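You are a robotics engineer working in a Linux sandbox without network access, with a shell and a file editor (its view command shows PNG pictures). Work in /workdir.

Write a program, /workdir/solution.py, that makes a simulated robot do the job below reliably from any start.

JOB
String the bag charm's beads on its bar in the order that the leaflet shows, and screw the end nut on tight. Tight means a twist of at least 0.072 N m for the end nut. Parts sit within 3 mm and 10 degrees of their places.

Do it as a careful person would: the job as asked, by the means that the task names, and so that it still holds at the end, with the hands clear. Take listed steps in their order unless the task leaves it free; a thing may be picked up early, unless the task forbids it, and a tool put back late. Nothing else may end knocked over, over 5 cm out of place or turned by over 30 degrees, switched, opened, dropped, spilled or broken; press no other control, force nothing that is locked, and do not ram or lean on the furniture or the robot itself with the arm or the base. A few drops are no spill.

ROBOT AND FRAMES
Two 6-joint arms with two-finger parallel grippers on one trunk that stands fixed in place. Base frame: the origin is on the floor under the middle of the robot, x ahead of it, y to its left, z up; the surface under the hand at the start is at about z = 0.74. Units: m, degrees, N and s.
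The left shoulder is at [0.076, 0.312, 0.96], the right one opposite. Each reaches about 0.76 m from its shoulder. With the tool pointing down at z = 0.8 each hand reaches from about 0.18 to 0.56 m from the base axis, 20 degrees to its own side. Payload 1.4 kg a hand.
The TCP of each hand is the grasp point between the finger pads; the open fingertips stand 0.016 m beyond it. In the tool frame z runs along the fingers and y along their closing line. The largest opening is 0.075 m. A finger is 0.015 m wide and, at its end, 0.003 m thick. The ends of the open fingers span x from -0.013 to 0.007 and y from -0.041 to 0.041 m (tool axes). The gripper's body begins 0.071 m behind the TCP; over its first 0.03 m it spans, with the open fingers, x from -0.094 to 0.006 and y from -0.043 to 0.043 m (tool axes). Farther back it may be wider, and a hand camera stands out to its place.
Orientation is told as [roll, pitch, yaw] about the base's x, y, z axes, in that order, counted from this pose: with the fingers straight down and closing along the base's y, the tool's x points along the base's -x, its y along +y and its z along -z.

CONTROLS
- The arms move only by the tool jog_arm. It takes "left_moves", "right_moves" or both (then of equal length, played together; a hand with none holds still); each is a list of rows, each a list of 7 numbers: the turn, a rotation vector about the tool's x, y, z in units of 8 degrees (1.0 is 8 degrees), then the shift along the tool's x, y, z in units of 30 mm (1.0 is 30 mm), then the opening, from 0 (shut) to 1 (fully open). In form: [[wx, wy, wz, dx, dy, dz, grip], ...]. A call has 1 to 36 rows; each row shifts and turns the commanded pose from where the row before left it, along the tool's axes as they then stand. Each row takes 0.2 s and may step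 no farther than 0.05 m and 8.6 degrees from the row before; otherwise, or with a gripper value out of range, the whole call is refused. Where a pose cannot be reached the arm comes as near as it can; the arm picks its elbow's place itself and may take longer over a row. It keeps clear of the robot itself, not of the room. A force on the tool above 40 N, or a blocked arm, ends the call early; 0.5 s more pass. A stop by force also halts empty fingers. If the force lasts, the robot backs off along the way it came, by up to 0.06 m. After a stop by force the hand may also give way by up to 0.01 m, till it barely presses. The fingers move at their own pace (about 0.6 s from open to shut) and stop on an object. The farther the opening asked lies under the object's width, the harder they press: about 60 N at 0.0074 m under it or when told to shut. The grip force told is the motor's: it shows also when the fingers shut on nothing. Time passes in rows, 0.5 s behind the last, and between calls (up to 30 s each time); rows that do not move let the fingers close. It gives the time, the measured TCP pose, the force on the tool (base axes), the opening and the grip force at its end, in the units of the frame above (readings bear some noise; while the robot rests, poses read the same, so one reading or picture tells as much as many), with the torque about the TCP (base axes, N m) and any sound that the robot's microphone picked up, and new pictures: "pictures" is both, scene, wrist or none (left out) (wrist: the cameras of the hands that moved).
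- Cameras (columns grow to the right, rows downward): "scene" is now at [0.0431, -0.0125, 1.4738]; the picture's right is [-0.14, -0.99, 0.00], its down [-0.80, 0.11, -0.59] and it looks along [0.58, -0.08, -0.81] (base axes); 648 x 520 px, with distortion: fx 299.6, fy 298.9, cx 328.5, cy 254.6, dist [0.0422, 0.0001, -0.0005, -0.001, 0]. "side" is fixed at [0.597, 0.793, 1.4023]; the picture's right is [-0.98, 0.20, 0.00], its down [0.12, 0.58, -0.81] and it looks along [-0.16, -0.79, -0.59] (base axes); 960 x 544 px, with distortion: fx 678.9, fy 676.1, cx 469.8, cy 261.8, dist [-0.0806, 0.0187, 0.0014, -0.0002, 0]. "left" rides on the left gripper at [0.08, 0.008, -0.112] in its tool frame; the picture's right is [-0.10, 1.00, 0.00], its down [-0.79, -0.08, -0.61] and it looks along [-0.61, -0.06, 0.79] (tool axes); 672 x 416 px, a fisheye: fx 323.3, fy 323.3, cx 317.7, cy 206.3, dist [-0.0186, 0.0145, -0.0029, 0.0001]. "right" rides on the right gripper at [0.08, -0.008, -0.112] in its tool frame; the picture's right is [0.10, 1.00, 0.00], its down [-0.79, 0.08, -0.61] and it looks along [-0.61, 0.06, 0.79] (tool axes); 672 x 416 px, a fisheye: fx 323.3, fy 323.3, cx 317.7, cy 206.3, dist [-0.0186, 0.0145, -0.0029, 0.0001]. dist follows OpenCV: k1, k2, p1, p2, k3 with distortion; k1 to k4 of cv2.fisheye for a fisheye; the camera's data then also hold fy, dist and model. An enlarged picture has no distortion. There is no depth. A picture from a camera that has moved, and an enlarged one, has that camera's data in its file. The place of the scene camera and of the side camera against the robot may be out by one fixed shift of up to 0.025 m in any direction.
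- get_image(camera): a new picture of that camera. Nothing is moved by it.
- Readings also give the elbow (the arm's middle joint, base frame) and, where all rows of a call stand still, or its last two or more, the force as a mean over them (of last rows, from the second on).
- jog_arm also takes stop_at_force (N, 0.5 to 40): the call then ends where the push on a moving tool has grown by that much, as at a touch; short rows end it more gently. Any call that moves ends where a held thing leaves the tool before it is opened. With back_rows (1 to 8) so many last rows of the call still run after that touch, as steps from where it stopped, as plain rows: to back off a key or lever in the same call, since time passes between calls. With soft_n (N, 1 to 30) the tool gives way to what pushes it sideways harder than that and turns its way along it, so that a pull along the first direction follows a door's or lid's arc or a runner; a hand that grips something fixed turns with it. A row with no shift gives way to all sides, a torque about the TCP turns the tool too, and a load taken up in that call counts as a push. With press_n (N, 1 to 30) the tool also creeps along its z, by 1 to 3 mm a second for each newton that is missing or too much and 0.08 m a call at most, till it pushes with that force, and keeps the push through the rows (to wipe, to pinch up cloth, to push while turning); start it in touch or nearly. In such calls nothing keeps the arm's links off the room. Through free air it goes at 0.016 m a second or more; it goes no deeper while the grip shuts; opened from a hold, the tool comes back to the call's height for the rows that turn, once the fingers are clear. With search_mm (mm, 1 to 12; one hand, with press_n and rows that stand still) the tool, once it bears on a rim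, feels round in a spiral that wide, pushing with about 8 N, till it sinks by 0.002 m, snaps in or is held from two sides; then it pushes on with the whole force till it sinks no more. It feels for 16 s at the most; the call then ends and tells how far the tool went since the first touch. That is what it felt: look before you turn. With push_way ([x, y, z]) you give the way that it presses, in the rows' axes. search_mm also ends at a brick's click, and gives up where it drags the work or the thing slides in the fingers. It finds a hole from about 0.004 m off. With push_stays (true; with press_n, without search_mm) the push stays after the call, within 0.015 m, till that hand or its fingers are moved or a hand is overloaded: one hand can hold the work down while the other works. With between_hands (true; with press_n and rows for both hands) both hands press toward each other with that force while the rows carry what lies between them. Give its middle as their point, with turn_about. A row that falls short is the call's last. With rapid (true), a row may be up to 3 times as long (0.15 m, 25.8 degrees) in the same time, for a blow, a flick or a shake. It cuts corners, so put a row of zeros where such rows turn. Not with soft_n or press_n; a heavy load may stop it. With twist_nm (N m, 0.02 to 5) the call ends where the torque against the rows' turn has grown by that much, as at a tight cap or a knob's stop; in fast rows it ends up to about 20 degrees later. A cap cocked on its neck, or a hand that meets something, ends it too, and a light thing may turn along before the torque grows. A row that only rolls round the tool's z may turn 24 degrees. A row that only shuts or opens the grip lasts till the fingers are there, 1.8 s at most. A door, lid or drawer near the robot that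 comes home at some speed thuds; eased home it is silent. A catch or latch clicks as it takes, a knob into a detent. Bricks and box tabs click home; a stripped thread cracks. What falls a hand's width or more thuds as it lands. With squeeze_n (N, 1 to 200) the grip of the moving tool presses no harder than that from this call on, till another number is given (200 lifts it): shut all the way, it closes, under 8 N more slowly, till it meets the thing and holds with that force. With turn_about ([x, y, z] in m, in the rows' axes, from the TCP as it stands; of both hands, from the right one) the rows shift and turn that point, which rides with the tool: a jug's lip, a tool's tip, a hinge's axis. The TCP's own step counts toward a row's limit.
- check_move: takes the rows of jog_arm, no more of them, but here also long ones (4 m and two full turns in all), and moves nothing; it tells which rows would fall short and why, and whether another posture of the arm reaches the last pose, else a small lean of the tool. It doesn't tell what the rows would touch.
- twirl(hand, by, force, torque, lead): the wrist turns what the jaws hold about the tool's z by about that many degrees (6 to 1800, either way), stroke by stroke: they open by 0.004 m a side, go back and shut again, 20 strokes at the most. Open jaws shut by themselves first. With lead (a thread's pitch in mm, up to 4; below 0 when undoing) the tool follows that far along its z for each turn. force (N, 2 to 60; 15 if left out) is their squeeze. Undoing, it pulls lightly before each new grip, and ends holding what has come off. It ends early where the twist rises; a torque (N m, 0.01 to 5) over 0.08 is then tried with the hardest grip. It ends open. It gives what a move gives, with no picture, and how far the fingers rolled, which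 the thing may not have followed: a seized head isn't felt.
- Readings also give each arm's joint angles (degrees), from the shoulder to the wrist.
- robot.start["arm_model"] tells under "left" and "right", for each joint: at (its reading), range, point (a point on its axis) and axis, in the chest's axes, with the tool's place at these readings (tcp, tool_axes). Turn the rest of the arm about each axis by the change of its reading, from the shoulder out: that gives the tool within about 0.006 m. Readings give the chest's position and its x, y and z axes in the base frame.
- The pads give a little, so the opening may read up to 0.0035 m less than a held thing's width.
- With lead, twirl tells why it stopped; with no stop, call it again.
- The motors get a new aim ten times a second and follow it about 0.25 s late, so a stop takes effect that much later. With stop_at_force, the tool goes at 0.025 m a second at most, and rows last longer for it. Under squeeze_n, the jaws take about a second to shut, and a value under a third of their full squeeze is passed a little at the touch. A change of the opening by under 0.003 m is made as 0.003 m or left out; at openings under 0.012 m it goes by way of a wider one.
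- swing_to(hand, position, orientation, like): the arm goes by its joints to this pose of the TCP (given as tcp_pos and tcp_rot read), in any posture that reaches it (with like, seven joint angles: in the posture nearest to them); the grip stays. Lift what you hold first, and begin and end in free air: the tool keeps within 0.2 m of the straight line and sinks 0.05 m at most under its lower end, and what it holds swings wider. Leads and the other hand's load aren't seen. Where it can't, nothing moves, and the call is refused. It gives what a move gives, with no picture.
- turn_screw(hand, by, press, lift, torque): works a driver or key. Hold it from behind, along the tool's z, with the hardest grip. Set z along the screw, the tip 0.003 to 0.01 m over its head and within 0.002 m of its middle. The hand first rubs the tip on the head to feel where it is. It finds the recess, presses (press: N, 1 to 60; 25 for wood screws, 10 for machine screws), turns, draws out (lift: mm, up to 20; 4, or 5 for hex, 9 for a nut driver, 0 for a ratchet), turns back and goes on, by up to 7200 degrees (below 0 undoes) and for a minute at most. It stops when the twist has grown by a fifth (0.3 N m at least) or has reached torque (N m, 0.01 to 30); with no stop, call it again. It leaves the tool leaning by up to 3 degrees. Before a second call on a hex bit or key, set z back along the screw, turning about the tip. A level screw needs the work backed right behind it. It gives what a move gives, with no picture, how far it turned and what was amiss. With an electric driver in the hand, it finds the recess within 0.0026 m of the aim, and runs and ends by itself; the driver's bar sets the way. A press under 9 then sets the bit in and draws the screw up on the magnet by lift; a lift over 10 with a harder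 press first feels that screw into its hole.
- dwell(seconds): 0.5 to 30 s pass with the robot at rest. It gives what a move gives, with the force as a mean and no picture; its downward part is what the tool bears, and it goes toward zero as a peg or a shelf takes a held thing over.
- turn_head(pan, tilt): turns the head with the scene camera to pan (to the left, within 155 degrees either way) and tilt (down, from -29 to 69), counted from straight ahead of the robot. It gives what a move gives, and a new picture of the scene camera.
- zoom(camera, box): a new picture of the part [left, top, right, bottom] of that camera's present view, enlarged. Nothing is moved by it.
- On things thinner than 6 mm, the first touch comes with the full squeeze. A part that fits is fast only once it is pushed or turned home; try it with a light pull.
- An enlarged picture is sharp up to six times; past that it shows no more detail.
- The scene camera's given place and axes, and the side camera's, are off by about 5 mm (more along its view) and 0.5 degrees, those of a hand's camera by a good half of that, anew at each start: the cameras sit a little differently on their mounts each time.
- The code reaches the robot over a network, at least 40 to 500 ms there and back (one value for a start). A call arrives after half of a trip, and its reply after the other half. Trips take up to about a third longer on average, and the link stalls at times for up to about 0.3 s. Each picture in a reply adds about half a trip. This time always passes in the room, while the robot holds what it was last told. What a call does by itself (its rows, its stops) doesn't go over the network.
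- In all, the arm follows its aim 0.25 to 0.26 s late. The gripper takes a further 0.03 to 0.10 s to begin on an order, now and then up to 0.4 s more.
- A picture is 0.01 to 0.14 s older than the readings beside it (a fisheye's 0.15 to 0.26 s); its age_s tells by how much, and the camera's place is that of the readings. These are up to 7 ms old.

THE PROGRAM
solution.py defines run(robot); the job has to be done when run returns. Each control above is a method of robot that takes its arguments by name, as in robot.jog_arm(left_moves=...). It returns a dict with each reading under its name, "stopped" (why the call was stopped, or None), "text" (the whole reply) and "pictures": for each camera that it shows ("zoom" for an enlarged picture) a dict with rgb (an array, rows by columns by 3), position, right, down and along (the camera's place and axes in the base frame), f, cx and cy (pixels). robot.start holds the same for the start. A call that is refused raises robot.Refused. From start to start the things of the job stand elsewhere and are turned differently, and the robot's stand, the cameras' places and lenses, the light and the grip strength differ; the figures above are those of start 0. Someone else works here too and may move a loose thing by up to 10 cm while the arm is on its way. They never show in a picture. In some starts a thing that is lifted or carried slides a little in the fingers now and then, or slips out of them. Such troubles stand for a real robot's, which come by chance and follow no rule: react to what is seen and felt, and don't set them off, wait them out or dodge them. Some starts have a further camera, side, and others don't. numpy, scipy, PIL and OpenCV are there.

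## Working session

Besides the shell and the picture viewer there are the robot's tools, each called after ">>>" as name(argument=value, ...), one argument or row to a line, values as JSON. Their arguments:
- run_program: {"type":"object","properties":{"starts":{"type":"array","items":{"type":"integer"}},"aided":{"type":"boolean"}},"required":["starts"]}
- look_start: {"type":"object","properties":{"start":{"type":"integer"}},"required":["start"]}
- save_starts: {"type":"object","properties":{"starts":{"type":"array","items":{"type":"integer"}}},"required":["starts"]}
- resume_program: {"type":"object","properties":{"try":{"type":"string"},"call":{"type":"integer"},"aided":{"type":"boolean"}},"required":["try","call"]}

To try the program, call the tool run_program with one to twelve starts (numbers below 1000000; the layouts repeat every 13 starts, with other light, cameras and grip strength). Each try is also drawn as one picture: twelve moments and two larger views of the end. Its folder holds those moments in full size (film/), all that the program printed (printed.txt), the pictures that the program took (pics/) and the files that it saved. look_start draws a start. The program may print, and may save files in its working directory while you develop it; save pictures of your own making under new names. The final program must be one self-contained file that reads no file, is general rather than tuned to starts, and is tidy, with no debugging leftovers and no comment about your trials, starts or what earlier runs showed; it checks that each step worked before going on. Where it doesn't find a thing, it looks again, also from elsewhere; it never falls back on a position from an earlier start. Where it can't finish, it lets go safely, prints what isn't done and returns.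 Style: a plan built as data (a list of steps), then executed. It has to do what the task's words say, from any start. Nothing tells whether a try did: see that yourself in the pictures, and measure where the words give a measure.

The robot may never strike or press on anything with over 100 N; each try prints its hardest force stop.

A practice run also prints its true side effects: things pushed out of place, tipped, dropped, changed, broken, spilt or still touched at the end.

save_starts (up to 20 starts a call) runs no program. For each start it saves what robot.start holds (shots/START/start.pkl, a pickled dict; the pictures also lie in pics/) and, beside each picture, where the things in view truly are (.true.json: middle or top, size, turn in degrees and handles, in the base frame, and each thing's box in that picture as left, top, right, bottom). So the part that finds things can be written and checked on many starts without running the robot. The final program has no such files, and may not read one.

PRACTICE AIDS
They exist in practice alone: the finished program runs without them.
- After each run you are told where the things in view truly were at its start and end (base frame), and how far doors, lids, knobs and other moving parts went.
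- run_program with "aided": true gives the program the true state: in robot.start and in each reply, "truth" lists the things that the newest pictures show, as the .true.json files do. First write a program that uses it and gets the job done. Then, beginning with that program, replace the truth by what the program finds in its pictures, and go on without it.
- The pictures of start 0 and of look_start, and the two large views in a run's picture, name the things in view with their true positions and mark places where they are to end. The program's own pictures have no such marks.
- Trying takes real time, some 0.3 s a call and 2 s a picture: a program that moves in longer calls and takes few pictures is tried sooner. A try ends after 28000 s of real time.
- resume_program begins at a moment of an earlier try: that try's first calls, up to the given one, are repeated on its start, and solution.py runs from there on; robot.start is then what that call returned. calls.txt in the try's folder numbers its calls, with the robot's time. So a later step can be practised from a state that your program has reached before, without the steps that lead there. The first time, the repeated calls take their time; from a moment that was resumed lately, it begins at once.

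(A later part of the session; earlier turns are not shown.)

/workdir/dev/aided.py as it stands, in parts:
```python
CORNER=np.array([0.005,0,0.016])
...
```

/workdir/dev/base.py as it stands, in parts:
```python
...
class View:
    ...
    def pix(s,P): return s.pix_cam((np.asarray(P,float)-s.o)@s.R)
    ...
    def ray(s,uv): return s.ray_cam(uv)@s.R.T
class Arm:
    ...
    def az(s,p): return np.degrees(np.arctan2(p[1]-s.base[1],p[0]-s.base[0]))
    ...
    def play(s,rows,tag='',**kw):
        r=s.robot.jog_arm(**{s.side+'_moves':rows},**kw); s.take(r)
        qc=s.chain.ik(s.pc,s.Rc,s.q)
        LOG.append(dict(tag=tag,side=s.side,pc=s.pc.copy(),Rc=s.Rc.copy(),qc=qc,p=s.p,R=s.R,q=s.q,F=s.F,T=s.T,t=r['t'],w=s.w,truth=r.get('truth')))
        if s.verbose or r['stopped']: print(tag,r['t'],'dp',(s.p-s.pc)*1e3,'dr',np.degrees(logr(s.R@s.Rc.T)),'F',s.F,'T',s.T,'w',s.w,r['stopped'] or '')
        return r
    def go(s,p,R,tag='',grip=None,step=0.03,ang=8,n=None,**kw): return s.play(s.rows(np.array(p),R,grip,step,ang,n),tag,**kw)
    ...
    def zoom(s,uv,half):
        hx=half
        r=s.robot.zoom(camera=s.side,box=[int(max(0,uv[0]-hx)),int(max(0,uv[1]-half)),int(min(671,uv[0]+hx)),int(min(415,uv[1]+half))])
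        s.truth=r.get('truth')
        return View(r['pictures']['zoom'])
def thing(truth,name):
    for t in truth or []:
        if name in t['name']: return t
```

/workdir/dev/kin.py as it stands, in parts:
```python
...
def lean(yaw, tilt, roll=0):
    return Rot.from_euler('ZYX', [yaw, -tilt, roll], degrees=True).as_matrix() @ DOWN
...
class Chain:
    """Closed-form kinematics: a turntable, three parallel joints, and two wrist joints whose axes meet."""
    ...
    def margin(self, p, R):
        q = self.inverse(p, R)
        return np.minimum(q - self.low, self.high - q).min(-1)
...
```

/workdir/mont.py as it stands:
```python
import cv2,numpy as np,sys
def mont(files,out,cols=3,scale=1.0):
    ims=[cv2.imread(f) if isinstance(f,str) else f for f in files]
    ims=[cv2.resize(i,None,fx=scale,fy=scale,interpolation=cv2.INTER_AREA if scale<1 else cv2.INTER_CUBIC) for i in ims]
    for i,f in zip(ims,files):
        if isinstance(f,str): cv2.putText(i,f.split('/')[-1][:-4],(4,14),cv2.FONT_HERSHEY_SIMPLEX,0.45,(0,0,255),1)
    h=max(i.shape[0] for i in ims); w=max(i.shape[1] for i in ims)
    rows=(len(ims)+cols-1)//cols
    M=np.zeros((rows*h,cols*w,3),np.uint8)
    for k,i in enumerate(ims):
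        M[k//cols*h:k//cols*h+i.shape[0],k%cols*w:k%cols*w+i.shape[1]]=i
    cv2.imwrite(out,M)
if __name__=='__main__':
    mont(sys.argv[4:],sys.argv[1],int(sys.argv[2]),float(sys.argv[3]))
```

```bash
cd /workdir && cat > /tmp/reach.py <<'E'
exec(open('dev/kin.py').read())
st=pickle.load(open('shots/0/start.pkl','rb'))
L=Chain(st,'left'); print(L.base,L.low,L.high,L.wrist,L.links,L.shoulder)
def rng(p,t):
    ys=np.arange(-180,180,5)
    R=np.array([lean(y,t) for y in ys]); P=np.array(p)-R@np.array([0.005,0,0.016])
    m=L.margin(P,R)>4
    if not m.any(): return '-'
    e=np.flatnonzero(np.diff(np.r_[0,m,0])); return ' '.join(f'[{ys[a]},{ys[b-1]}]' for a,b in zip(e[::2],e[1::2]))
for y in (-0.1,-0.045,0.005,0.055,0.105,0.155):
    print('bar',y,[(t,rng([0.55,y,0.895],t)) for t in (25,30,35,40,45,55)])
for p in ([0.36,0.2],[0.40,0.2],[0.44,0.2],[0.36,0.05],[0.4,0.05],[0.32,0.0],[0.38,-0.05],[0.5,0.2],[0.55,0.15],[0.6,0.2],[0.645,0.2],[0.62,0.05]):
    print(p,round(np.hypot(*(np.array(p)-L.base[:2])),2),[(t,rng([*p,0.742],t)) for t in (-40,-30,0,20,35,45)])
E
python /tmp/reach.py; python - <<'E'
import sys; sys.path.insert(0,'/workdir')
import glob,cv2
from mont import mont
fs=sorted(glob.glob('/workdir/runs/006_start0/pics/*.png')); print([f.split('/')[-1] for f in fs])
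z=[f for f in fs if 'zoom' in f][::2]
mont([cv2.imread(f)[::-1,::-1].copy() for f in z],'/tmp/m1.png',4,0.6)
E
```

```text
[0.0601 0.3    0.9189] [-148.         -88.          27.7589905  -88.           2.
 -118.       ] [173. 118. 175.  88. 178. 118.] [-4.40083182e-02  3.88576803e-05 -1.66336217e-01] [0.26403458 0.25222482 0.07400445] [0.0162 0.0118 0.0409]
bar -0.1 [(25, '-'), (30, '-'), (35, '-'), (40, '-'), (45, '[-65,-10]'), (55, '[-85,5]')]
bar -0.045 [(25, '-'), (30, '-'), (35, '[-55,-15]'), (40, '[-70,0]'), (45, '[-80,10]'), (55, '[-90,20]')]
bar 0.005 [(25, '-'), (30, '[-55,-5]'), (35, '[-75,10]'), (40, '[-80,20]'), (45, '[-85,25]'), (55, '[-95,30]')]
bar 0.055 [(25, '[-55,0]'), (30, '[-75,20]'), (35, '[-85,30]'), (40, '[-90,35]'), (45, '[-90,40]'), (55, '[-95,40]')]
bar 0.105 [(25, '[-75,30]'), (30, '[-85,40]'), (35, '[-90,45]'), (40, '[-90,45]'), (45, '[-90,50]'), (55, '[-95,50]')]
bar 0.155 [(25, '[-85,50]'), (30, '[-90,55]'), (35, '[-90,60]'), (40, '[-90,60]'), (45, '[-90,60]'), (55, '[-90,60]')]
[0.36, 0.2] 0.32 [(-40, '[-150,-60] [20,115]'), (-30, '[-150,115]'), (0, '[-140,100]'), (20, '[-125,90]'), (35, '[-115,80]'), (45, '[-105,70]')]
[0.4, 0.2] 0.35 [(-40, '[-145,-70] [40,115]'), (-30, '[-145,-50] [15,115]'), (0, '[-135,100]'), (20, '[-125,90]'), (35, '[-115,80]'), (45, '[-105,75]')]
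[0.44, 0.2] 0.39 [(-40, '[-145,-85] [55,115]'), (-30, '[-140,-65] [40,110]'), (0, '[-135,105]'), (20, '[-125,95]'), (35, '[-115,85]'), (45, '[-105,75]')]
[0.36, 0.05] 0.39 [(-40, '[-170,-105] [25,90]'), (-30, '[-165,-90] [10,85]'), (0, '[-160,80]'), (20, '[-150,70]'), (35, '[-140,60]'), (45, '[-130,50]')]
[0.4, 0.05] 0.42 [(-40, '[-165,-110] [40,90]'), (-30, '[-160,-100] [30,90]'), (0, '[-155,80]'), (20, '[-145,70]'), (35, '[-135,65]'), (45, '[-130,55]')]
[0.32, 0.0] 0.4 [(-40, '[-175,-120] [20,80]'), (-30, '[-175,-105] [5,80]'), (0, '[-165,70]'), (20, '[-155,60]'), (35, '[-150,50]'), (45, '[-140,45]')]
[0.38, -0.05] 0.47 [(-40, '[-170,-135] [40,75]'), (-30, '[-170,-130] [35,75]'), (0, '[-165,70]'), (20, '[-155,60]'), (35, '[-150,55]'), (45, '[-140,45]')]
[0.5, 0.2] 0.45 [(-40, '[-140,-95] [70,110]'), (-30, '[-135,-90] [60,110]'), (0, '[-130,105]'), (20, '[-120,95]'), (35, '[-115,85]'), (45, '[-105,80]')]
[0.55, 0.15] 0.51 [(-40, '[-140,-115] [80,105]'), (-30, '[-140,-115] [80,105]'), (0, '[-135,-95] [60,100]'), (20, '[-125,90]'), (35, '[-110,75]'), (45, '[-105,70]')]
[0.6, 0.2] 0.55 [(-40, '[-130,-120] [100,110]'), (-30, '[-130,-120] [95,110]'), (0, '-'), (20, '[-65,45]'), (35, '[-85,60]'), (45, '[-85,65]')]
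[0.645, 0.2] 0.59 [(-40, '[-130,-130] [110,110]'), (-30, '[-130,-130] [110,110]'), (0, '-'), (20, '-'), (35, '[-60,40]'), (45, '[-70,50]')]
[0.62, 0.05] 0.61 [(-40, '-'), (-30, '-'), (0, '-'), (20, '-'), (35, '[-60,10]'), (45, '[-75,25]')]
['000_left.png', '000_right.png', '000_scene.png', '000_side.png', '006_right.png', '007_zoom.png', '008_zoom.png', '012_right.png', '013_zoom.png', '014_zoom.png', '017_right.png', '018_zoom.png', '020_zoom.png', '023_right.png', '024_zoom.png', '025_zoom.png']
```

View /tmp/m1.png

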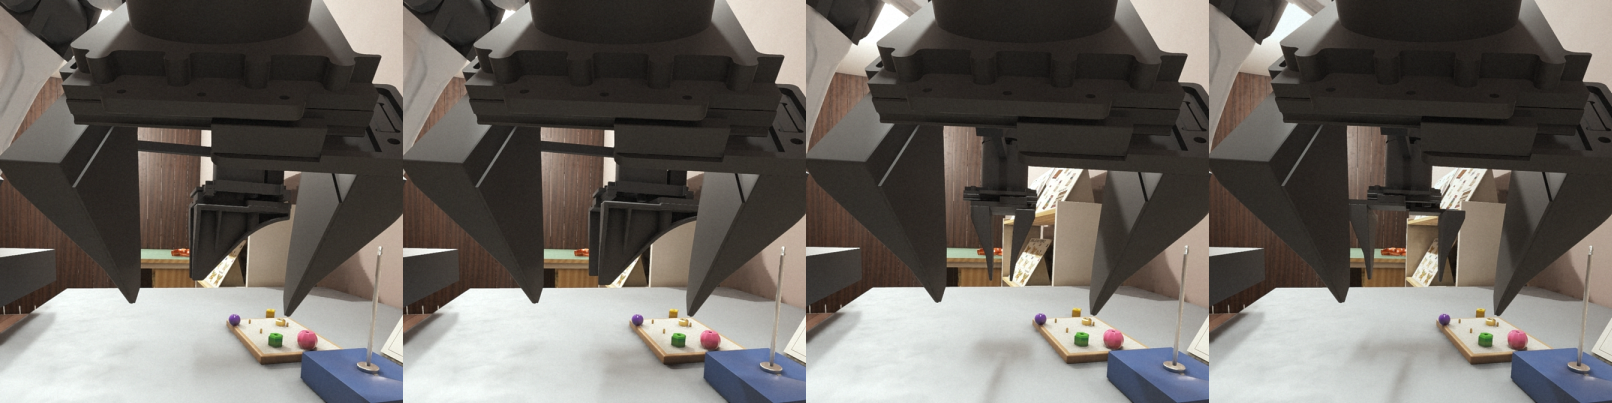

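```bash
cd /workdir && cat > /tmp/plate.py <<'E'
exec(open('dev/kin.py').read()); exec(open('dev/base.py').read())
import json,glob
st=pickle.load(open('shots/0/start.pkl','rb'))
S=View(st['pictures']['scene']); D=View(st['pictures']['side'])
def tri(v1,u1,v2,u2):
    A=np.zeros((3,3)); b=np.zeros(3)
    for v,u in((v1,u1),(v2,u2)):
        d=v.ray(np.array(u,float)); M=np.eye(3)-np.outer(d,d); A+=M; b+=M@v.o
    return np.linalg.solve(A,b)
np.set_printoptions(precision=4)
print(tri(S,(565,372),D,(560,106)), tri(S,(62,441),D,(790,420)))
# scene camera error against the truth boxes
for s in list(range(15))+[26,27,1001,1002]:
    st=pickle.load(open(f'shots/{s}/start.pkl','rb')); S=View(st['pictures']['scene'])
    t=json.load(open(f'shots/{s}/pics/000_scene.true.json'))['things']
    e=[]
    for x in t:
        if x['size'][0]<0.03 and x['size'][2]<0.03:
            b=x['box']; d=S.ray(np.array([(b[0]+b[2])/2,(b[1]+b[3])/2])); c=np.array(x['centre'])
            e.append(S.o+d*(c[2]-S.o[2])/d[2]-c)
    print(s,round(S.K[0,0]),len(e),np.round(np.median(e,0)*1e3,1) if e else '',np.round(np.std(e,0)*1e3,1) if e else '',st['head pan, tilt'],S.o,st['chest position'],st['left_tcp_pos'],st['right_tcp_pos'])
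E
python /tmp/plate.py
cat > dev/exp10.py <<'E'
def run(robot):
    a=Arm(robot,'left')
    for t,roll in ((0,0),(45,0),(55,0),(65,0),(80,0),(-30,0),(-42,0)):
        R=lean(-60,t,roll); p=np.array([0.40,0.03,0.0]) if t>=0 else np.array([0.36,0.2,0])
        if t<0: R=lean(-90,t)
        low=min(0,(R@np.array([0.08,0.008,-0.112]))[2])
        p[2]=0.74-low+0.06
        a.go(np.array([*a.pc[:2],0.9]),a.Rc,grip=0.3); a.go(np.array([*p[:2],0.9]),R); a.go(p,R); robot.dwell(seconds=0.5)
        r=a.go(p-[0,0,0.068],R,step=0.002,stop_at_force=6)
        cam=a.p+a.R@np.array([0.08,0.008,-0.112]); 
        print(t,'tcp',a.p*1e3,'cam z',(cam[2]-0.74)*1e3,'tips',[round(((a.p+a.R@np.array(c))[2]-0.74)*1e3,1) for c in ([0.007,0,0.016],[-0.005,0,0.016],[-0.094,0,-0.071])])
        a.pc=a.p.copy(); a.Rc=a.R.copy()
    a.go(np.array([*a.pc[:2],0.9]),a.Rc)
E
cat dev/kin.py dev/base.py dev/aided.py dev/exp10.py > solution.py
```

```text
[ 0.1406 -0.501   0.8309] [0.1682 0.4143 0.864 ]
0 300 8 [-11.9  -4.8   0. ] [1.7 3.4 0. ] [-8.0, 54.0] [ 0.0431 -0.0125  1.4738] [0.0001, -0.0, 0.9598] [0.2522, 0.4739, 0.9955] [0.2692, -0.4499, 0.9947]Traceback (most recent call last):
  File "/tmp/plate.py", line 19, in <module>
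    b=x['box']; d=S.ray(np.array([(b[0]+b[2])/2,(b[1]+b[3])/2])); c=np.array(x['centre'])
      ~^^^^^^^
KeyError: 'box'
```

>>> run_program(
  starts=[0],
  aided=true,
)

```text
start 0: the program ran to its end; ended at 79 s after 36 calls; force stops 0; side effects: none; picture: runs/014_start0/film.png
truly, at the start (base frame, m): gold spacer bead middle [0.56, 0.209, 0.757], turned -131.0 degrees; teal round bead middle [0.568, -0.191, 0.76], turned 21.0 degrees; white hexagon bead middle [0.528, -0.19, 0.759], turned -69.0 degrees; pink melon bead middle [0.551, 0.113, 0.762], turned 86.0 degrees; yellow cube bead middle [0.581, 0.294, 0.748], turned 105.0 degrees; purple round bead middle [0.484, 0.22, 0.76], turned 172.0 degrees; black spacer bead middle [0.471, -0.129, 0.745], turned -89.0 degrees; end nut middle [0.482, -0.178, 0.76], turned -145.0 degrees
truly, at the end (base frame, m): gold spacer bead middle [0.56, 0.209, 0.757], turned -131.0 degrees; teal round bead middle [0.568, -0.191, 0.76], turned 21.0 degrees; white hexagon bead middle [0.528, -0.19, 0.759], turned -69.0 degrees; pink melon bead middle [0.551, 0.113, 0.762], turned 86.0 degrees; yellow cube bead middle [0.581, 0.294, 0.748], turned 105.0 degrees; purple round bead middle [0.484, 0.22, 0.76], turned 172.0 degrees; black spacer bead middle [0.471, -0.129, 0.745], turned -89.0 degrees; end nut middle [0.482, -0.178, 0.76], turned -145.0 degrees; green hexagon bead middle [0.512, 0.125, 0.759], turned -90.0 degrees; bead board middle [0.54, 0.175, 0.749], turned -90.0 degrees; charm bar middle [0.55, 0.005, 0.819], turned -90.0 degrees; beading block middle [0.55, 0.005, 0.756], turned -90.0 degrees; red round bead middle [0.568, -0.14, 0.76], turned -90.0 degrees; bead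 board middle [0.54, -0.165, 0.749], turned -90.0 degrees
pped in row 8 (left hand): the force on the tool changed by as much as was asked; the commanded pose now lies on the row's line, as far along as the tool got
0 tcp [399.   29.6 792.2] cam z 164.04606995390347 tips [np.float64(36.2), np.float64(36.2), np.float64(123.4)]
 21.7 dp [ 0.  -0.1 23.8] dr [-0.02  0.23 -0.01] F [-0.1 -0.1  0.6] T [0.   0.03 0.01] w 0.0225 stopped in row 26 (left hand): the force on the tool changed by as much as was asked; the commanded pose now lies on the row's line, as far along as the tool got
45 tcp [400.   29.9 755.8] cam z 38.63357794499722 tips [np.float64(-0.5), np.float64(8.0), np.float64(132.4)]
 33.1 dp [-0.4   0.   20.91] dr [ 0.32 -0.15 -0.09] F [ 0.4  0.5 -0.2] T [0.04 0.04 0.03] w 0.0227 stopped in row 27 (left hand): the force on the tool changed by as much as was asked; the commanded pose now lies on the row's line, as far along as the tool got
55 tcp [399.6  30.  754.2] cam z 13.42661133781531 tips [np.float64(-0.7), np.float64(9.1), np.float64(131.9)]
 43.8 dp [-0.3   1.8  23.03] dr [ 0.02 -0.04 -0.01] F [-1.  -0.2  0.4] T [0.06 0.04 0.01] w 0.0225 stopped in row 25 (left hand): the force on the tool changed by as much as was asked; the commanded pose now lies on the row's line, as far along as the tool got
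65 tcp [399.7  31.8 780.2] cam z 15.034451120510607 tips [np.float64(27.1), np.float64(38.0), np.float64(155.4)]
 53.9 dp [ 0.    1.3  27.36] dr [-0.08 -0.07  0.2 ] F [-0.2 -0.5  1.1] T [0.07 0.01 0.04] w 0.0225 stopped in row 24 (left hand): the force on the tool changed by as much as was asked; the commanded pose now lies on the row's line, as far along as the tool got
80 tcp [400.   31.3 818.7] cam z 19.149684392149148 tips [np.float64(69.1), np.float64(80.9), np.float64(183.5)]
 67.0 dp [ 0.7  0.3 29.9] dr [ 0.3   0.09 -0.15] F [ 0.6 -0.4 -0.3] T [0.04 0.   0.04] w 0.0225 stopped in row 25 (left hand): the force on the tool changed by as much as was asked; the commanded pose now lies on the row's line, as far along as the tool got
-30 tcp [360.7 200.3 761.9] cam z 158.95030902025175 tips [np.float64(11.6), np.float64(5.6), np.float64(35.8)]
 77.6 dp [-0.7 -0.5 34.1] dr [ 0.    0.3  -0.13] F [0.4 0.4 0.3] T [-0.01  0.03 -0.01] w 0.0225 stopped in row 22 (left hand): the force on the tool changed by as much as was asked; the commanded pose now lies on the row's line, as far along as the tool got
-42 tcp [359.3 199.5 766.1] cam z 162.81913595195007 tips [np.float64(18.9), np.float64(10.9), np.float64(16.0)]
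```

```bash
cd /workdir && sed -i "s/if x\['size'\]\[0\]<0.03 and/if 'box' in x and x['size'][0]<0.03 and/" /tmp/plate.py && python /tmp/plate.py | cut -c1-200
```

```text
[ 0.1406 -0.501   0.8309] [0.1682 0.4143 0.864 ]
0 300 8 [-11.9  -4.8   0. ] [1.7 3.4 0. ] [-8.0, 54.0] [ 0.0431 -0.0125  1.4738] [0.0001, -0.0, 0.9598] [0.2522, 0.4739, 0.9955] [0.2692, -0.4499, 0.9947]
1 315 8 [17.2 -4.9  0. ] [1.8 1.2 0. ] [8.2, 56.0] [0.0401 0.0124 1.4706] [0.0, 0.0001, 0.96] [0.2891, 0.1664, 0.9965] [0.3075, -0.1281, 0.9964]
2 326 7 [-17.7   5.6   0. ] [2.2 2.7 0. ] [3.6, 55.7] [0.0412 0.0056 1.4711] [0.0001, -0.0001, 0.96] [0.3115, 0.2408, 0.9963] [0.2594, -0.0862, 0.9959]
3 281 8 [-18.3  14.4   0. ] [1.6 7.5 0. ] [-11.3, 44.5] [ 0.0541 -0.02    1.4896] [0.0, -0.0002, 0.9599] [0.2594, 0.4606, 0.9946] [0.2621, -0.4636, 0.9944]
4 242 8 [-2.2 -9.4  0. ] [2.5 3.4 0. ] [24.9, 49.3] [0.0413 0.0406 1.4814] [-0.0002, 0.0001, 0.9599] [0.2105, 0.5137, 0.9957] [0.2977, -0.4018, 0.9941]
5 294 8 [-18.    8.6   0. ] [1.5 3.3 0. ] [13.5, 54.8] [0.0403 0.0207 1.4724] [0.0001, 0.0, 0.96] [0.2473, 0.479, 0.995] [0.2731, -0.4442, 0.9943]
6 300 8 [-15.8   4.2   0. ] [2.8 3.8 0. ] [2.9, 64.5] [0.0275 0.0037 1.4588] [-0.0001, -0.0001, 0.9598] [0.2589, 0.4686, 0.9948] [0.3024, -0.1387, 0.9962]
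7 265 7 [-2.6 10.7  0. ] [1.5 4.  0. ] [3.5, 55.1] [0.0422 0.0054 1.4722] [0.0, 0.0, 0.9599] [0.2701, 0.4481, 0.9958] [0.2873, -0.1692, 1.0247]
8 275 7 [-4.   6.6  0. ] [1.1 1.6 0. ] [3.8, 55.1] [0.042  0.0059 1.472 ] [0.0, 0.0001, 0.96] [0.2702, 0.4492, 0.994] [0.311, -0.1201, 0.9964]
9 326 8 [4.9 0.5 0. ] [0.6 2.5 0. ] [-7.8, 54.6] [ 0.0422 -0.0121  1.4729] [-0.0, -0.0001, 0.96] [0.2588, 0.4624, 0.9965] [0.2614, -0.4595, 0.9944]
10 288 8 [-11.2  -5.2   0. ] [0.9 0.8 0. ] [2.7, 63.9] [0.0285 0.0035 1.4595] [-0.0001, -0.0001, 0.9601] [0.244, 0.4774, 1.0209] [0.2753, -0.4422, 0.9938]
11 242 7 [ 0.1 11.9  0. ] [1.3 4.3 0. ] [18.6, 49.0] [0.0456 0.0309 1.482 ] [0.0001, 0.0001, 0.96] [0.3034, 0.2522, 0.9965] [0.2911, -0.4154, 0.9927]
12 264 10 [6.2 2.4 0. ] [0.7 1.3 0. ] [-1.1, 57.1] [ 0.0394 -0.0017  1.469 ] [0.0001, 0.0, 0.96] [0.2779, 0.4399, 0.9937] [0.3226, -0.2251, 0.9962]
13 308 8 [-5.4 11.9  0. ] [1.8 2.7 0. ] [4.7, 47.4] [0.0523 0.008  1.4847] [-0.0001, 0.0001, 0.96] [0.2525, 0.4749, 0.9953] [0.2716, -0.4527, 0.9956]
14 276 8 [-3.8  8.7  0. ] [1.3 1.4 0. ] [-8.8, 53.7] [ 0.0433 -0.0139  1.4742] [-0.0, -0.0, 0.9599] [0.2501, 0.475, 0.9949] [0.2714, -0.4486, 0.9936]
26 292 8 [ -4.6 -16.8   0. ] [1.4 4.  0. ] [16.5, 66.4] [0.0214 0.0199 1.4563] [0.0, 0.0001, 0.9599] [0.2526, 0.4747, 1.023] [0.2716, -0.4524, 0.9951]
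27 240 8 [0.8 4.7 0. ] [1.3 1.1 0. ] [13.4, 59.0] [0.0343 0.0191 1.4663] [0.0, -0.0, 0.9598] [0.2505, 0.4754, 0.9955] [0.3061, -0.1311, 0.9967]
1001 241 7 [  3.  -19.3   0. ] [2.3 2.8 0. ] [19.1, 44.1] [0.0509 0.0336 1.4904] [-0.0, -0.0001, 0.96] [0.2525, 0.4748, 1.0278] [0.2696, -0.4496, 0.9946]
1002 332 9 [ 7.  12.6  0. ] [1.1 1.7 0. ] [9.5, 56.7] [0.0388 0.0141 1.4696] [0.0002, -0.0, 0.9599] [0.2812, 0.179, 1.0177] [0.3027, -0.1411, 0.9966]
```

```bash
cd /workdir && df -h . | tail -1 && cat runs/012_start0/pics/035_zoom.json && cat runs/012_start0/pics/000_left.json && cat > dev/exp11.py <<'E'
NAMES=['gold','teal','white','pink','yellow','purple','black','end nut']
def scene_zoom(robot,S,P,width):
    uv=S.pix(np.array(P,float)); h=width/2*S.K[0,0]/np.linalg.norm(P-S.o); v=h*520/648
    r=robot.zoom(camera='scene',box=[int(max(0,uv[0]-h)),int(max(0,uv[1]-v)),int(min(647,uv[0]+h)),int(min(519,uv[1]+v))])
    return r
def run(robot):
    arms=[Arm(robot,'left'),Arm(robot,'right')]; meta=[]; T={}
    def note(r,**k):
        for t in r.get('truth') or []: T[t['name']+(str(t['centre'][1]>0.05) if 'board' in t['name'] else '')]=t
        meta.append(dict(k,truth=r.get('truth')))
    park=[np.array([0.25,0.43,0.98]),np.array([0.25,-0.43,0.98])]
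    for a,p in zip(arms,park):
        a.mount=(a.R.T@(a.view.o-a.p),a.R.T@a.view.R); a.go(p,lean(0,0),step=0.04)
    S=View(robot.turn_head(pan=5,tilt=55)['pictures']['scene'])
    note(scene_zoom(robot,S,np.array([0.52,0.05,0.75]),0.95),what='overview')
    for x in (0.57,0.35):
        for y in (-0.32,-0.07,0.18,0.43): note(scene_zoom(robot,S,np.array([x,y,0.75]),0.3),what='tile')
    lf=thing(T.values(),'leaflet')
    note(scene_zoom(robot,S,np.array(lf['centre'] if lf else [0.74,0,0.87]),0.5),what='leaflet')
    def wz(a,P,half,**k):
        a.view.o=a.p+a.R@a.mount[0]; a.view.R=a.R@a.mount[1]; uv=a.view.pix(P)
        uv=np.clip(uv,half,[671-half,415-half])
        note(robot.zoom(camera=a.side,box=[int(uv[0]-half),int(uv[1]-half),int(uv[0]+half),int(uv[1]+half)]),p=a.p,R=a.R,w=a.w,side=a.side,**k)
    def hop(a,p,R,**k):
        rows=a.rows(np.array([*a.pc[:2],max(a.pc[2],0.93)]),a.Rc,step=0.045) if np.linalg.norm((p-a.pc)[:2])>0.03 else []
        if rows: rows+=a.rows(np.array([*p[:2],0.93]),R,step=0.045)
        rows+=a.rows(p,R,step=0.045,**k); rows+=a.rows(p,R,n=1)
        for i in range(0,len(rows),36): a.play(rows[i:i+36])
    bar=np.array(thing(T.values(),'block')['centre']); bar[2]=0.889
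    rs=np.random.RandomState(int(S.K[0,0]*1000))
    for a,p0,names,sg in zip(arms,park,(['gold','pink','yellow','purple'],['teal','white','black','end nut']),(1,-1)):
        for n in names:
            t=thing(T.values(),n)
            if not t: continue
            c=np.array(t['centre']); far=np.linalg.norm((c-a.base)[:2]); tilt=45 if far>0.6 else 38 if far>0.52 else 25
            R=lean(a.az(c),tilt); hop(a,c+[0,0,0.06]-R@CORNER,R,grip=0.55); wz(a,c,95,what='hover',name=n)
            R=lean(a.az(c)+rs.uniform(-25,25),max(tilt,40)); hop(a,c+[0,0,0.03]-R@CORNER,R); wz(a,c+[0,0,0.01],75,what='near',name=n)
        for dy in (0,-35):
            R=lean(a.az(bar)+sg*dy*(1 if np.linalg.norm((bar-a.base)[:2])<0.62 else 0.4),45); hop(a,bar+[0,0,0.02]-R@CORNER,R,grip=0.25); wz(a,bar,56,what='bar')
        hop(a,p0,lean(0,0),grip=0.2); wz(a,a.p+a.R@[0,0,0.01],110,what='tips'); hop(a,p0,lean(0,0),grip=1);robot.dwell(seconds=0.6); a.go(p0,lean(0,0)); wz(a,a.p+a.R@[0,0,0.01],110,what='tips')
    pickle.dump(dict(meta=meta,T=T,mounts=[a.mount for a in arms]),open('log.pkl','wb'))
E
cat dev/kin.py dev/base.py dev/aided.py dev/exp11.py > solution.py
```

```text
/dev/vda        252G  1.9G   80G   3% /
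{"position": [0.4592, 0.1108, 0.9407], "right": [0.7486, 0.6591, 0.0712], "down": [0.0294, -0.1403, 0.9897], "along": [0.6623, -0.7388, -0.1245], "f": 1775.8, "cx": 412.4, "cy": 772.6, "age_s": 0.256}{"position": [0.172, 0.4798, 1.1067], "right": [0.0938, 0.9955, 0.01], "down": [0.7861, -0.0802, 0.613], "along": [0.611, -0.0497, -0.7901], "f": 323.3, "cx": 317.7, "cy": 206.3, "fy": 323.3, "dist": [-0.0186, 0.0145, -0.0029, 0.0001], "model": "fisheye", "age_s": 0.247}
```

>>> run_program(
  starts=[13,14,15,16,17,18,19,20,21,22,23,24],
  aided=true,
)

```text
start 13: the program crashed; ended at 11 s after 13 calls; force stops 0; side effects: none; picture: runs/015_start13/film.png
truly, at the start (base frame, m): gold spacer bead middle [0.56, 0.209, 0.757], turned -131.0 degrees; teal round bead middle [0.568, -0.191, 0.76], turned 21.0 degrees; white hexagon bead middle [0.528, -0.19, 0.759], turned -69.0 degrees; pink melon bead middle [0.551, 0.113, 0.762], turned 86.0 degrees; yellow cube bead middle [0.581, 0.294, 0.748], turned 105.0 degrees; purple round bead middle [0.484, 0.22, 0.76], turned 172.0 degrees; black spacer bead middle [0.471, -0.129, 0.745], turned -89.0 degrees; end nut middle [0.482, -0.178, 0.76], turned -145.0 degrees
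truly, at the end (base frame, m): gold spacer bead middle [0.56, 0.209, 0.757], turned -131.0 degrees; teal round bead middle [0.568, -0.191, 0.76], turned 21.0 degrees; white hexagon bead middle [0.528, -0.19, 0.759], turned -69.0 degrees; pink melon bead middle [0.551, 0.113, 0.762], turned 86.0 degrees; yellow cube bead middle [0.581, 0.294, 0.748], turned 105.0 degrees; purple round bead middle [0.484, 0.22, 0.76], turned 172.0 degrees; black spacer bead middle [0.471, -0.129, 0.745], turned -89.0 degrees; end nut middle [0.482, -0.178, 0.76], turned -145.0 degrees
Traceback (most recent call last):
  File "solution.py", line 186, in run
    bar=np.array(thing(T.values(),'block')['centre']); bar[2]=0.889
                 ~~~~~~~~~~~~~~~~~~~~~~~~~^^^^^^^^^^
TypeError: 'NoneType' object is not subscriptable

start 14: the program crashed; ended at 6 s after 13 calls; force stops 0; side effects: none; picture: runs/015_start14/film.png
truly, at the start (base frame, m): gold spacer bead middle [0.542, 0.15, 0.757], turned 75.0 degrees; teal round bead middle [0.624, -0.177, 0.749], turned -33.0 degrees; white hexagon bead middle [0.592, -0.086, 0.749], turned 101.0 degrees; pink melon bead middle [0.525, 0.25, 0.762], turned 155.0 degrees; yellow cube bead middle [0.474, 0.27, 0.76], turned 86.0 degrees; purple round bead middle [0.577, 0.136, 0.76], turned -70.0 degrees; black spacer bead middle [0.469, -0.185, 0.747], turned 91.0 degrees; end nut middle [0.487, -0.021, 0.748], turned -117.0 degrees
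truly, at the end (base frame, m): gold spacer bead middle [0.542, 0.15, 0.757], turned 75.0 degrees; teal round bead middle [0.624, -0.177, 0.749], turned -33.0 degrees; white hexagon bead middle [0.592, -0.086, 0.749], turned 101.0 degrees; pink melon bead middle [0.525, 0.25, 0.762], turned 155.0 degrees; yellow cube bead middle [0.474, 0.27, 0.76], turned 86.0 degrees; purple round bead middle [0.577, 0.136, 0.76], turned -70.0 degrees; black spacer bead middle [0.469, -0.185, 0.747], turned 91.0 degrees; end nut middle [0.487, -0.021, 0.748], turned -117.0 degrees; bead board middle [0.526, 0.204, 0.749], turned -90.0 degrees; green hexagon bead middle [0.498, 0.154, 0.759], turned -90.0 degrees
Traceback (most recent call last):
  File "solution.py", line 186, in run
    bar=np.array(thing(T.values(),'block')['centre']); bar[2]=0.889
                 ~~~~~~~~~~~~~~~~~~~~~~~~~^^^^^^^^^^
TypeError: 'NoneType' object is not subscriptable

start 15: the program crashed; ended at 11 s after 13 calls; force stops 0; side effects: none; picture: runs/015_start15/film.png
truly, at the start (base frame, m): gold spacer bead middle [0.553, 0.285, 0.757], turned 126.0 degrees; teal round bead middle [0.427, 0.01, 0.748], turned 35.0 degrees; white hexagon bead middle [0.555, -0.175, 0.747], turned -42.0 degrees; pink melon bead middle [0.583, 0.327, 0.762], turned 2.0 degrees; yellow cube bead middle [0.555, 0.222, 0.76], turned 40.0 degrees; purple round bead middle [0.468, 0.225, 0.748], turned -147.0 degrees; black spacer bead middle [0.511, 0.042, 0.745], turned 87.0 degrees; end nut middle [0.643, -0.067, 0.748], turned -97.0 degrees; green hexagon bead middle [0.512, 0.227, 0.759], turned -93.0 degrees; bead board middle [0.542, 0.275, 0.749], turned -93.0 degrees; charm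 bar middle [0.55, 0.105, 0.819], turned -90.0 degrees; beading block middle [0.55, 0.105, 0.756], turned -90.0 degrees; red round bead middle [0.568, -0.04, 0.76], turned -90.0 degrees
truly, at the end (base frame, m): gold spacer bead middle [0.553, 0.285, 0.757], turned 126.0 degrees; teal round bead middle [0.427, 0.01, 0.748], turned 35.0 degrees; white hexagon bead middle [0.555, -0.175, 0.747], turned -42.0 degrees; pink melon bead middle [0.583, 0.327, 0.762], turned 2.0 degrees; yellow cube bead middle [0.555, 0.222, 0.76], turned 40.0 degrees; purple round bead middle [0.468, 0.225, 0.748], turned -147.0 degrees; black spacer bead middle [0.511, 0.042, 0.745], turned 87.0 degrees; end nut middle [0.643, -0.067, 0.748], turned -97.0 degrees; green hexagon bead middle [0.512, 0.227, 0.759], turned -93.0 degrees; bead board middle [0.542, 0.275, 0.749], turned -93.0 degrees
Traceback (most recent call last):
  File "solution.py", line 186, in run
    bar=np.array(thing(T.values(),'block')['centre']); bar[2]=0.889
                 ~~~~~~~~~~~~~~~~~~~~~~~~~^^^^^^^^^^
TypeError: 'NoneType' object is not subscriptable

start 16: the program crashed; ended at 3 s after 13 calls; force stops 0; side effects: none; picture: runs/015_start16/film.png
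truly, at the start (base frame, m): gold spacer bead middle [0.524, 0.202, 0.757], turned 150.0 degrees; teal round bead middle [0.526, -0.25, 0.76], turned -66.0 degrees; white hexagon bead middle [0.49, -0.125, 0.747], turned -81.0 degrees; pink melon bead middle [0.544, 0.153, 0.762], turned -90.0 degrees; yellow cube bead middle [0.485, 0.2, 0.76], turned 99.0 degrees; purple round bead middle [0.643, 0.211, 0.748], turned -105.0 degrees; black spacer bead middle [0.589, -0.234, 0.757], turned -15.0 degrees; end nut middle [0.52, -0.29, 0.76], turned 160.0 degrees; bead board middle [0.54, -0.215, 0.749], turned -90.0 degrees
truly, at the end (base frame, m): gold spacer bead middle [0.524, 0.202, 0.757], turned 150.0 degrees; teal round bead middle [0.526, -0.25, 0.76], turned -66.0 degrees; white hexagon bead middle [0.49, -0.125, 0.747], turned -81.0 degrees; pink melon bead middle [0.544, 0.153, 0.762], turned -90.0 degrees; yellow cube bead middle [0.485, 0.2, 0.76], turned 99.0 degrees; purple round bead middle [0.643, 0.211, 0.748], turned -105.0 degrees; black spacer bead middle [0.589, -0.234, 0.757], turned -15.0 degrees; end nut middle [0.52, -0.29, 0.76], turned 160.0 degrees; bead board middle [0.54, -0.215, 0.749], turned -90.0 degrees
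Traceback (most recent call last):
  File "solution.py", line 186, in run
    bar=np.array(thing(T.values(),'block')['centre']); bar[2]=0.889
                 ~~~~~~~~~~~~~~~~~~~~~~~~~^^^^^^^^^^
TypeError: 'NoneType' object is not subscriptable

start 17: the program crashed; ended at 6 s after 13 calls; force stops 0; side effects: none; picture: runs/015_start17/film.png
truly, at the start (base frame, m): gold spacer bead middle [0.597, 0.26, 0.747], turned -171.0 degrees; teal round bead middle [0.626, -0.115, 0.749], turned 118.0 degrees; white hexagon bead middle [0.503, 0.051, 0.759], turned 29.0 degrees; pink melon bead middle [0.525, 0.341, 0.762], turned -32.0 degrees; yellow cube bead middle [0.59, 0.327, 0.76], turned -180.0 degrees; purple round bead middle [0.584, 0.414, 0.76], turned -174.0 degrees; black spacer bead middle [0.471, -0.031, 0.745], turned 2.0 degrees; end nut middle [0.468, -0.097, 0.748], turned 150.0 degrees
truly, at the end (base frame, m): gold spacer bead middle [0.597, 0.26, 0.747], turned -171.0 degrees; teal round bead middle [0.626, -0.115, 0.749], turned 118.0 degrees; white hexagon bead middle [0.503, 0.051, 0.759], turned 29.0 degrees; pink melon bead middle [0.525, 0.341, 0.762], turned -32.0 degrees; yellow cube bead middle [0.59, 0.327, 0.76], turned -180.0 degrees; purple round bead middle [0.584, 0.414, 0.76], turned -174.0 degrees; black spacer bead middle [0.471, -0.031, 0.745], turned 2.0 degrees; end nut middle [0.468, -0.097, 0.748], turned 150.0 degrees; green hexagon bead middle [0.514, 0.285, 0.759], turned -82.0 degrees; bead board middle [0.535, 0.338, 0.749], turned -82.0 degrees; charm bar middle [0.55, 0.155, 0.819], turned -90.0 degrees
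Traceback (most recent call last):
  File "solution.py", line 186, in run
    bar=np.array(thing(T.values(),'block')['centre']); bar[2]=0.889
                 ~~~~~~~~~~~~~~~~~~~~~~~~~^^^^^^^^^^
TypeError: 'NoneType' object is not subscriptable

start 18: the program crashed; ended at 11 s after 13 calls; force stops 0; side effects: none; picture: runs/015_start18/film.png
truly, at the start (base frame, m): gold spacer bead middle [0.485, 0.196, 0.757], turned 14.0 degrees; teal round bead middle [0.49, -0.222, 0.76], turned -9.0 degrees; white hexagon bead middle [0.505, -0.076, 0.759], turned 61.0 degrees; pink melon bead middle [0.592, 0.187, 0.762], turned -70.0 degrees; yellow cube bead middle [0.567, 0.28, 0.748], turned -1.0 degrees; purple round bead middle [0.415, 0.145, 0.749], turned 25.0 degrees; black spacer bead middle [0.482, -0.17, 0.757], turned -174.0 degrees; end nut middle [0.597, -0.247, 0.749], turned -107.0 degrees; green hexagon bead middle [0.512, 0.125, 0.759], turned -90.0 degrees; bead board middle [0.54, 0.175, 0.749], turned -90.0 degrees; charm bar middle [0.55, 0.005, 0.819], turned -90.0 degrees; beading block middle [0.55, 0.005, 0.756], turned -90.0 degrees
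truly, at the end (base frame, m): gold spacer bead middle [0.485, 0.196, 0.757], turned 14.0 degrees; teal round bead middle [0.49, -0.222, 0.76], turned -9.0 degrees; white hexagon bead middle [0.505, -0.076, 0.759], turned 61.0 degrees; pink melon bead middle [0.592, 0.187, 0.762], turned -70.0 degrees; yellow cube bead middle [0.567, 0.28, 0.748], turned -1.0 degrees; purple round bead middle [0.415, 0.145, 0.749], turned 25.0 degrees; black spacer bead middle [0.482, -0.17, 0.757], turned -174.0 degrees; end nut middle [0.597, -0.247, 0.749], turned -107.0 degrees; bead board middle [0.54, 0.175, 0.749], turned -90.0 degrees
Traceback (most recent call last):
  File "solution.py", line 186, in run
    bar=np.array(thing(T.values(),'block')['centre']); bar[2]=0.889
                 ~~~~~~~~~~~~~~~~~~~~~~~~~^^^^^^^^^^
TypeError: 'NoneType' object is not subscriptable

start 19: the program crashed; ended at 12 s after 13 calls; force stops 0; side effects: none; picture: runs/015_start19/film.png
truly, at the start (base frame, m): gold spacer bead middle [0.53, 0.233, 0.757], turned -130.0 degrees; teal round bead middle [0.523, -0.306, 0.749], turned 95.0 degrees; white hexagon bead middle [0.489, -0.186, 0.759], turned 80.0 degrees; pink melon bead middle [0.523, 0.165, 0.762], turned 73.0 degrees; yellow cube bead middle [0.467, 0.085, 0.748], turned -102.0 degrees; purple round bead middle [0.617, 0.306, 0.749], turned 48.0 degrees; black spacer bead middle [0.499, -0.087, 0.757], turned -7.0 degrees; end nut middle [0.579, -0.09, 0.76], turned 115.0 degrees; bead board middle [0.531, -0.166, 0.749], turned -92.0 degrees; red round bead middle [0.56, -0.142, 0.76], turned -92.0 degrees; charm bar middle [0.55, 0.005, 0.819], turned -90.0 degrees; beading block middle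 [0.55, 0.005, 0.756], turned -90.0 degrees; green hexagon bead middle [0.51, 0.121, 0.759], turned -91.0 degrees
truly, at the end (base frame, m): gold spacer bead middle [0.53, 0.233, 0.757], turned -130.0 degrees; teal round bead middle [0.523, -0.306, 0.749], turned 95.0 degrees; white hexagon bead middle [0.489, -0.186, 0.759], turned 80.0 degrees; pink melon bead middle [0.523, 0.165, 0.762], turned 73.0 degrees; yellow cube bead middle [0.467, 0.085, 0.748], turned -102.0 degrees; purple round bead middle [0.617, 0.306, 0.749], turned 48.0 degrees; black spacer bead middle [0.499, -0.087, 0.757], turned -7.0 degrees; end nut middle [0.579, -0.09, 0.76], turned 115.0 degrees
Traceback (most recent call last):
  File "solution.py", line 186, in run
    bar=np.array(thing(T.values(),'block')['centre']); bar[2]=0.889
                 ~~~~~~~~~~~~~~~~~~~~~~~~~^^^^^^^^^^
TypeError: 'NoneType' object is not subscriptable

start 20: the program crashed; ended at 6 s after 13 calls; force stops 0; side effects: none; picture: runs/015_start20/film.png
truly, at the start (base frame, m): gold spacer bead middle [0.609, 0.068, 0.747], turned -166.0 degrees; teal round bead middle [0.495, -0.255, 0.76], turned 89.0 degrees; white hexagon bead middle [0.443, -0.155, 0.75], turned -117.0 degrees; pink melon bead middle [0.514, 0.199, 0.762], turned 20.0 degrees; yellow cube bead middle [0.548, 0.128, 0.76], turned -67.0 degrees; purple round bead middle [0.422, 0.184, 0.749], turned 68.0 degrees; black spacer bead middle [0.526, -0.173, 0.757], turned 176.0 degrees; end nut middle [0.496, -0.216, 0.76], turned -7.0 degrees; bead board middle [0.531, -0.239, 0.749], turned -95.0 degrees
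truly, at the end (base frame, m): gold spacer bead middle [0.609, 0.068, 0.747], turned -166.0 degrees; teal round bead middle [0.495, -0.255, 0.76], turned 89.0 degrees; white hexagon bead middle [0.443, -0.155, 0.75], turned -117.0 degrees; pink melon bead middle [0.514, 0.199, 0.762], turned 20.0 degrees; yellow cube bead middle [0.548, 0.128, 0.76], turned -67.0 degrees; purple round bead middle [0.422, 0.184, 0.749], turned 68.0 degrees; black spacer bead middle [0.526, -0.173, 0.757], turned 176.0 degrees; end nut middle [0.496, -0.216, 0.76], turned -7.0 degrees; bead board middle [0.531, -0.239, 0.749], turned -95.0 degrees; red round bead middle [0.561, -0.216, 0.76], turned -95.0 degrees
Traceback (most recent call last):
  File "solution.py", line 186, in run
    bar=np.array(thing(T.values(),'block')['centre']); bar[2]=0.889
                 ~~~~~~~~~~~~~~~~~~~~~~~~~^^^^^^^^^^
TypeError: 'NoneType' object is not subscriptable

start 21: the program crashed; ended at 8 s after 13 calls; force stops 0; side effects: none; picture: runs/015_start21/film.png
truly, at the start (base frame, m): gold spacer bead middle [0.458, 0.173, 0.745], turned -71.0 degrees; teal round bead middle [0.492, -0.092, 0.76], turned -34.0 degrees; white hexagon bead middle [0.634, -0.19, 0.747], turned -59.0 degrees; pink melon bead middle [0.57, 0.182, 0.762], turned -90.0 degrees; yellow cube bead middle [0.458, 0.099, 0.748], turned 106.0 degrees; purple round bead middle [0.609, 0.263, 0.749], turned -77.0 degrees; black spacer bead middle [0.539, -0.255, 0.745], turned -58.0 degrees; end nut middle [0.531, -0.087, 0.76], turned -15.0 degrees; bead board middle [0.54, -0.165, 0.749], turned -90.0 degrees; red round bead middle [0.568, -0.14, 0.76], turned -90.0 degrees; charm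 bar middle [0.55, 0.005, 0.819], turned -90.0 degrees; beading block middle [0.55, 0.005, 0.756], turned -90.0 degrees; green hexagon bead middle [0.514, 0.108, 0.759], turned -90.0 degrees
truly, at the end (base frame, m): gold spacer bead middle [0.458, 0.173, 0.745], turned -71.0 degrees; teal round bead middle [0.492, -0.092, 0.76], turned -34.0 degrees; white hexagon bead middle [0.634, -0.19, 0.747], turned -59.0 degrees; pink melon bead middle [0.57, 0.182, 0.762], turned -90.0 degrees; yellow cube bead middle [0.458, 0.099, 0.748], turned 106.0 degrees; purple round bead middle [0.609, 0.263, 0.749], turned -77.0 degrees; black spacer bead middle [0.539, -0.255, 0.745], turned -58.0 degrees; end nut middle [0.531, -0.087, 0.76], turned -15.0 degrees
Traceback (most recent call last):
  File "solution.py", line 186, in run
    bar=np.array(thing(T.values(),'block')['centre']); bar[2]=0.889
                 ~~~~~~~~~~~~~~~~~~~~~~~~~^^^^^^^^^^
TypeError: 'NoneType' object is not subscriptable

start 22: the program crashed; ended at 8 s after 13 calls; force stops 0; side effects: none; picture: runs/015_start22/film.png
truly, at the start (base frame, m): gold spacer bead middle [0.547, 0.186, 0.757], turned 6.0 degrees; teal round bead middle [0.556, -0.075, 0.748], turned 15.0 degrees; white hexagon bead middle [0.522, -0.242, 0.759], turned 18.0 degrees; pink melon bead middle [0.588, 0.113, 0.762], turned 179.0 degrees; yellow cube bead middle [0.578, 0.237, 0.76], turned 48.0 degrees; purple round bead middle [0.501, 0.246, 0.76], turned -15.0 degrees; black spacer bead middle [0.449, -0.16, 0.745], turned -90.0 degrees; end nut middle [0.571, -0.233, 0.76], turned 78.0 degrees
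truly, at the end (base frame, m): gold spacer bead middle [0.547, 0.186, 0.757], turned 6.0 degrees; teal round bead middle [0.556, -0.075, 0.748], turned 15.0 degrees; white hexagon bead middle [0.522, -0.242, 0.759], turned 18.0 degrees; pink melon bead middle [0.588, 0.113, 0.762], turned 179.0 degrees; yellow cube bead middle [0.578, 0.237, 0.76], turned 48.0 degrees; purple round bead middle [0.501, 0.246, 0.76], turned -15.0 degrees; black spacer bead middle [0.449, -0.16, 0.745], turned -90.0 degrees; end nut middle [0.571, -0.233, 0.76], turned 78.0 degrees
Traceback (most recent call last):
  File "solution.py", line 186, in run
    bar=np.array(thing(T.values(),'block')['centre']); bar[2]=0.889
                 ~~~~~~~~~~~~~~~~~~~~~~~~~^^^^^^^^^^
TypeError: 'NoneType' object is not subscriptable

start 23: the program crashed; ended at 6 s after 13 calls; force stops 0; side effects: none; picture: runs/015_start23/film.png
truly, at the start (base frame, m): gold spacer bead middle [0.568, 0.232, 0.757], turned 132.0 degrees; teal round bead middle [0.503, -0.102, 0.76], turned 98.0 degrees; white hexagon bead middle [0.486, -0.209, 0.747], turned -43.0 degrees; pink melon bead middle [0.569, 0.144, 0.762], turned -39.0 degrees; yellow cube bead middle [0.553, 0.195, 0.76], turned -90.0 degrees; purple round bead middle [0.635, 0.286, 0.749], turned -121.0 degrees; black spacer bead middle [0.502, -0.025, 0.745], turned -92.0 degrees; end nut middle [0.561, -0.243, 0.748], turned 175.0 degrees
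truly, at the end (base frame, m): gold spacer bead middle [0.568, 0.232, 0.757], turned 132.0 degrees; teal round bead middle [0.503, -0.102, 0.76], turned 98.0 degrees; white hexagon bead middle [0.486, -0.209, 0.747], turned -43.0 degrees; pink melon bead middle [0.569, 0.144, 0.762], turned -39.0 degrees; yellow cube bead middle [0.553, 0.195, 0.76], turned -90.0 degrees; purple round bead middle [0.635, 0.286, 0.749], turned -121.0 degrees; black spacer bead middle [0.502, -0.025, 0.745], turned -92.0 degrees; end nut middle [0.561, -0.243, 0.748], turned 175.0 degrees; bead board middle [0.525, 0.22, 0.749], turned -90.0 degrees; green hexagon bead middle [0.497, 0.171, 0.759], turned -90.0 degrees
Traceback (most recent call last):
  File "solution.py", line 186, in run
    bar=np.array(thing(T.values(),'block')['centre']); bar[2]=0.889
                 ~~~~~~~~~~~~~~~~~~~~~~~~~^^^^^^^^^^
TypeError: 'NoneType' object is not subscriptable

start 24: the program crashed; ended at 5 s after 13 calls; force stops 0; side effects: none; picture: runs/015_start24/film.png
truly, at the start (base frame, m): gold spacer bead middle [0.469, 0.26, 0.747], turned -96.0 degrees; teal round bead middle [0.508, -0.137, 0.76], turned -87.0 degrees; white hexagon bead middle [0.59, 0.014, 0.759], turned -170.0 degrees; pink melon bead middle [0.563, 0.357, 0.762], turned 47.0 degrees; yellow cube bead middle [0.568, 0.295, 0.76], turned 17.0 degrees; purple round bead middle [0.571, 0.179, 0.749], turned -146.0 degrees; black spacer bead middle [0.514, -0.08, 0.757], turned -79.0 degrees; end nut middle [0.53, -0.025, 0.76], turned 39.0 degrees; green hexagon bead middle [0.511, 0.242, 0.759], turned -94.0 degrees; charm bar middle [0.55, 0.105, 0.819], turned -90.0 degrees; beading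 block middle [0.55, 0.105, 0.756], turned -90.0 degrees; bead board middle [0.543, 0.29, 0.749], turned -94.0 degrees
truly, at the end (base frame, m): gold spacer bead middle [0.469, 0.26, 0.747], turned -96.0 degrees; teal round bead middle [0.508, -0.137, 0.76], turned -87.0 degrees; white hexagon bead middle [0.59, 0.014, 0.759], turned -170.0 degrees; pink melon bead middle [0.563, 0.357, 0.762], turned 47.0 degrees; yellow cube bead middle [0.568, 0.295, 0.76], turned 17.0 degrees; purple round bead middle [0.571, 0.179, 0.749], turned -146.0 degrees; black spacer bead middle [0.514, -0.08, 0.757], turned -79.0 degrees; end nut middle [0.53, -0.025, 0.76], turned 39.0 degrees; green hexagon bead middle [0.511, 0.242, 0.759], turned -94.0 degrees; bead board middle [0.543, 0.29, 0.749], turned -94.0 degrees
Traceback (most recent call last):
  File "solution.py", line 186, in run
    bar=np.array(thing(T.values(),'block')['centre']); bar[2]=0.889
                 ~~~~~~~~~~~~~~~~~~~~~~~~~^^^^^^^^^^
TypeError: 'NoneType' object is not subscriptable
```

```bash
ls /workdir/runs
```

```text
002_start0
004_start0
005_start0
005_start1
005_start8
006_start0
007_start0
008_start0
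009_start0
010_start0
011_start0
012_start0
013_start0
014_start0
015_start13
015_start14
015_start15
015_start16
015_start17
015_start18
015_start19
015_start20
015_start21
015_start22
015_start23
015_start24
```

```bash
cd /workdir && python - <<'E'
import glob,cv2
from mont import mont
ims=[]
for s in range(13,25):
    fs=sorted(glob.glob(f'runs/015_start{s}/pics/*zoom.png'))
    ims.append(cv2.imread(fs[0])[60:400])
mont(ims,'/tmp/m1.png',3,0.85)
E
```

```text
(no output)
```

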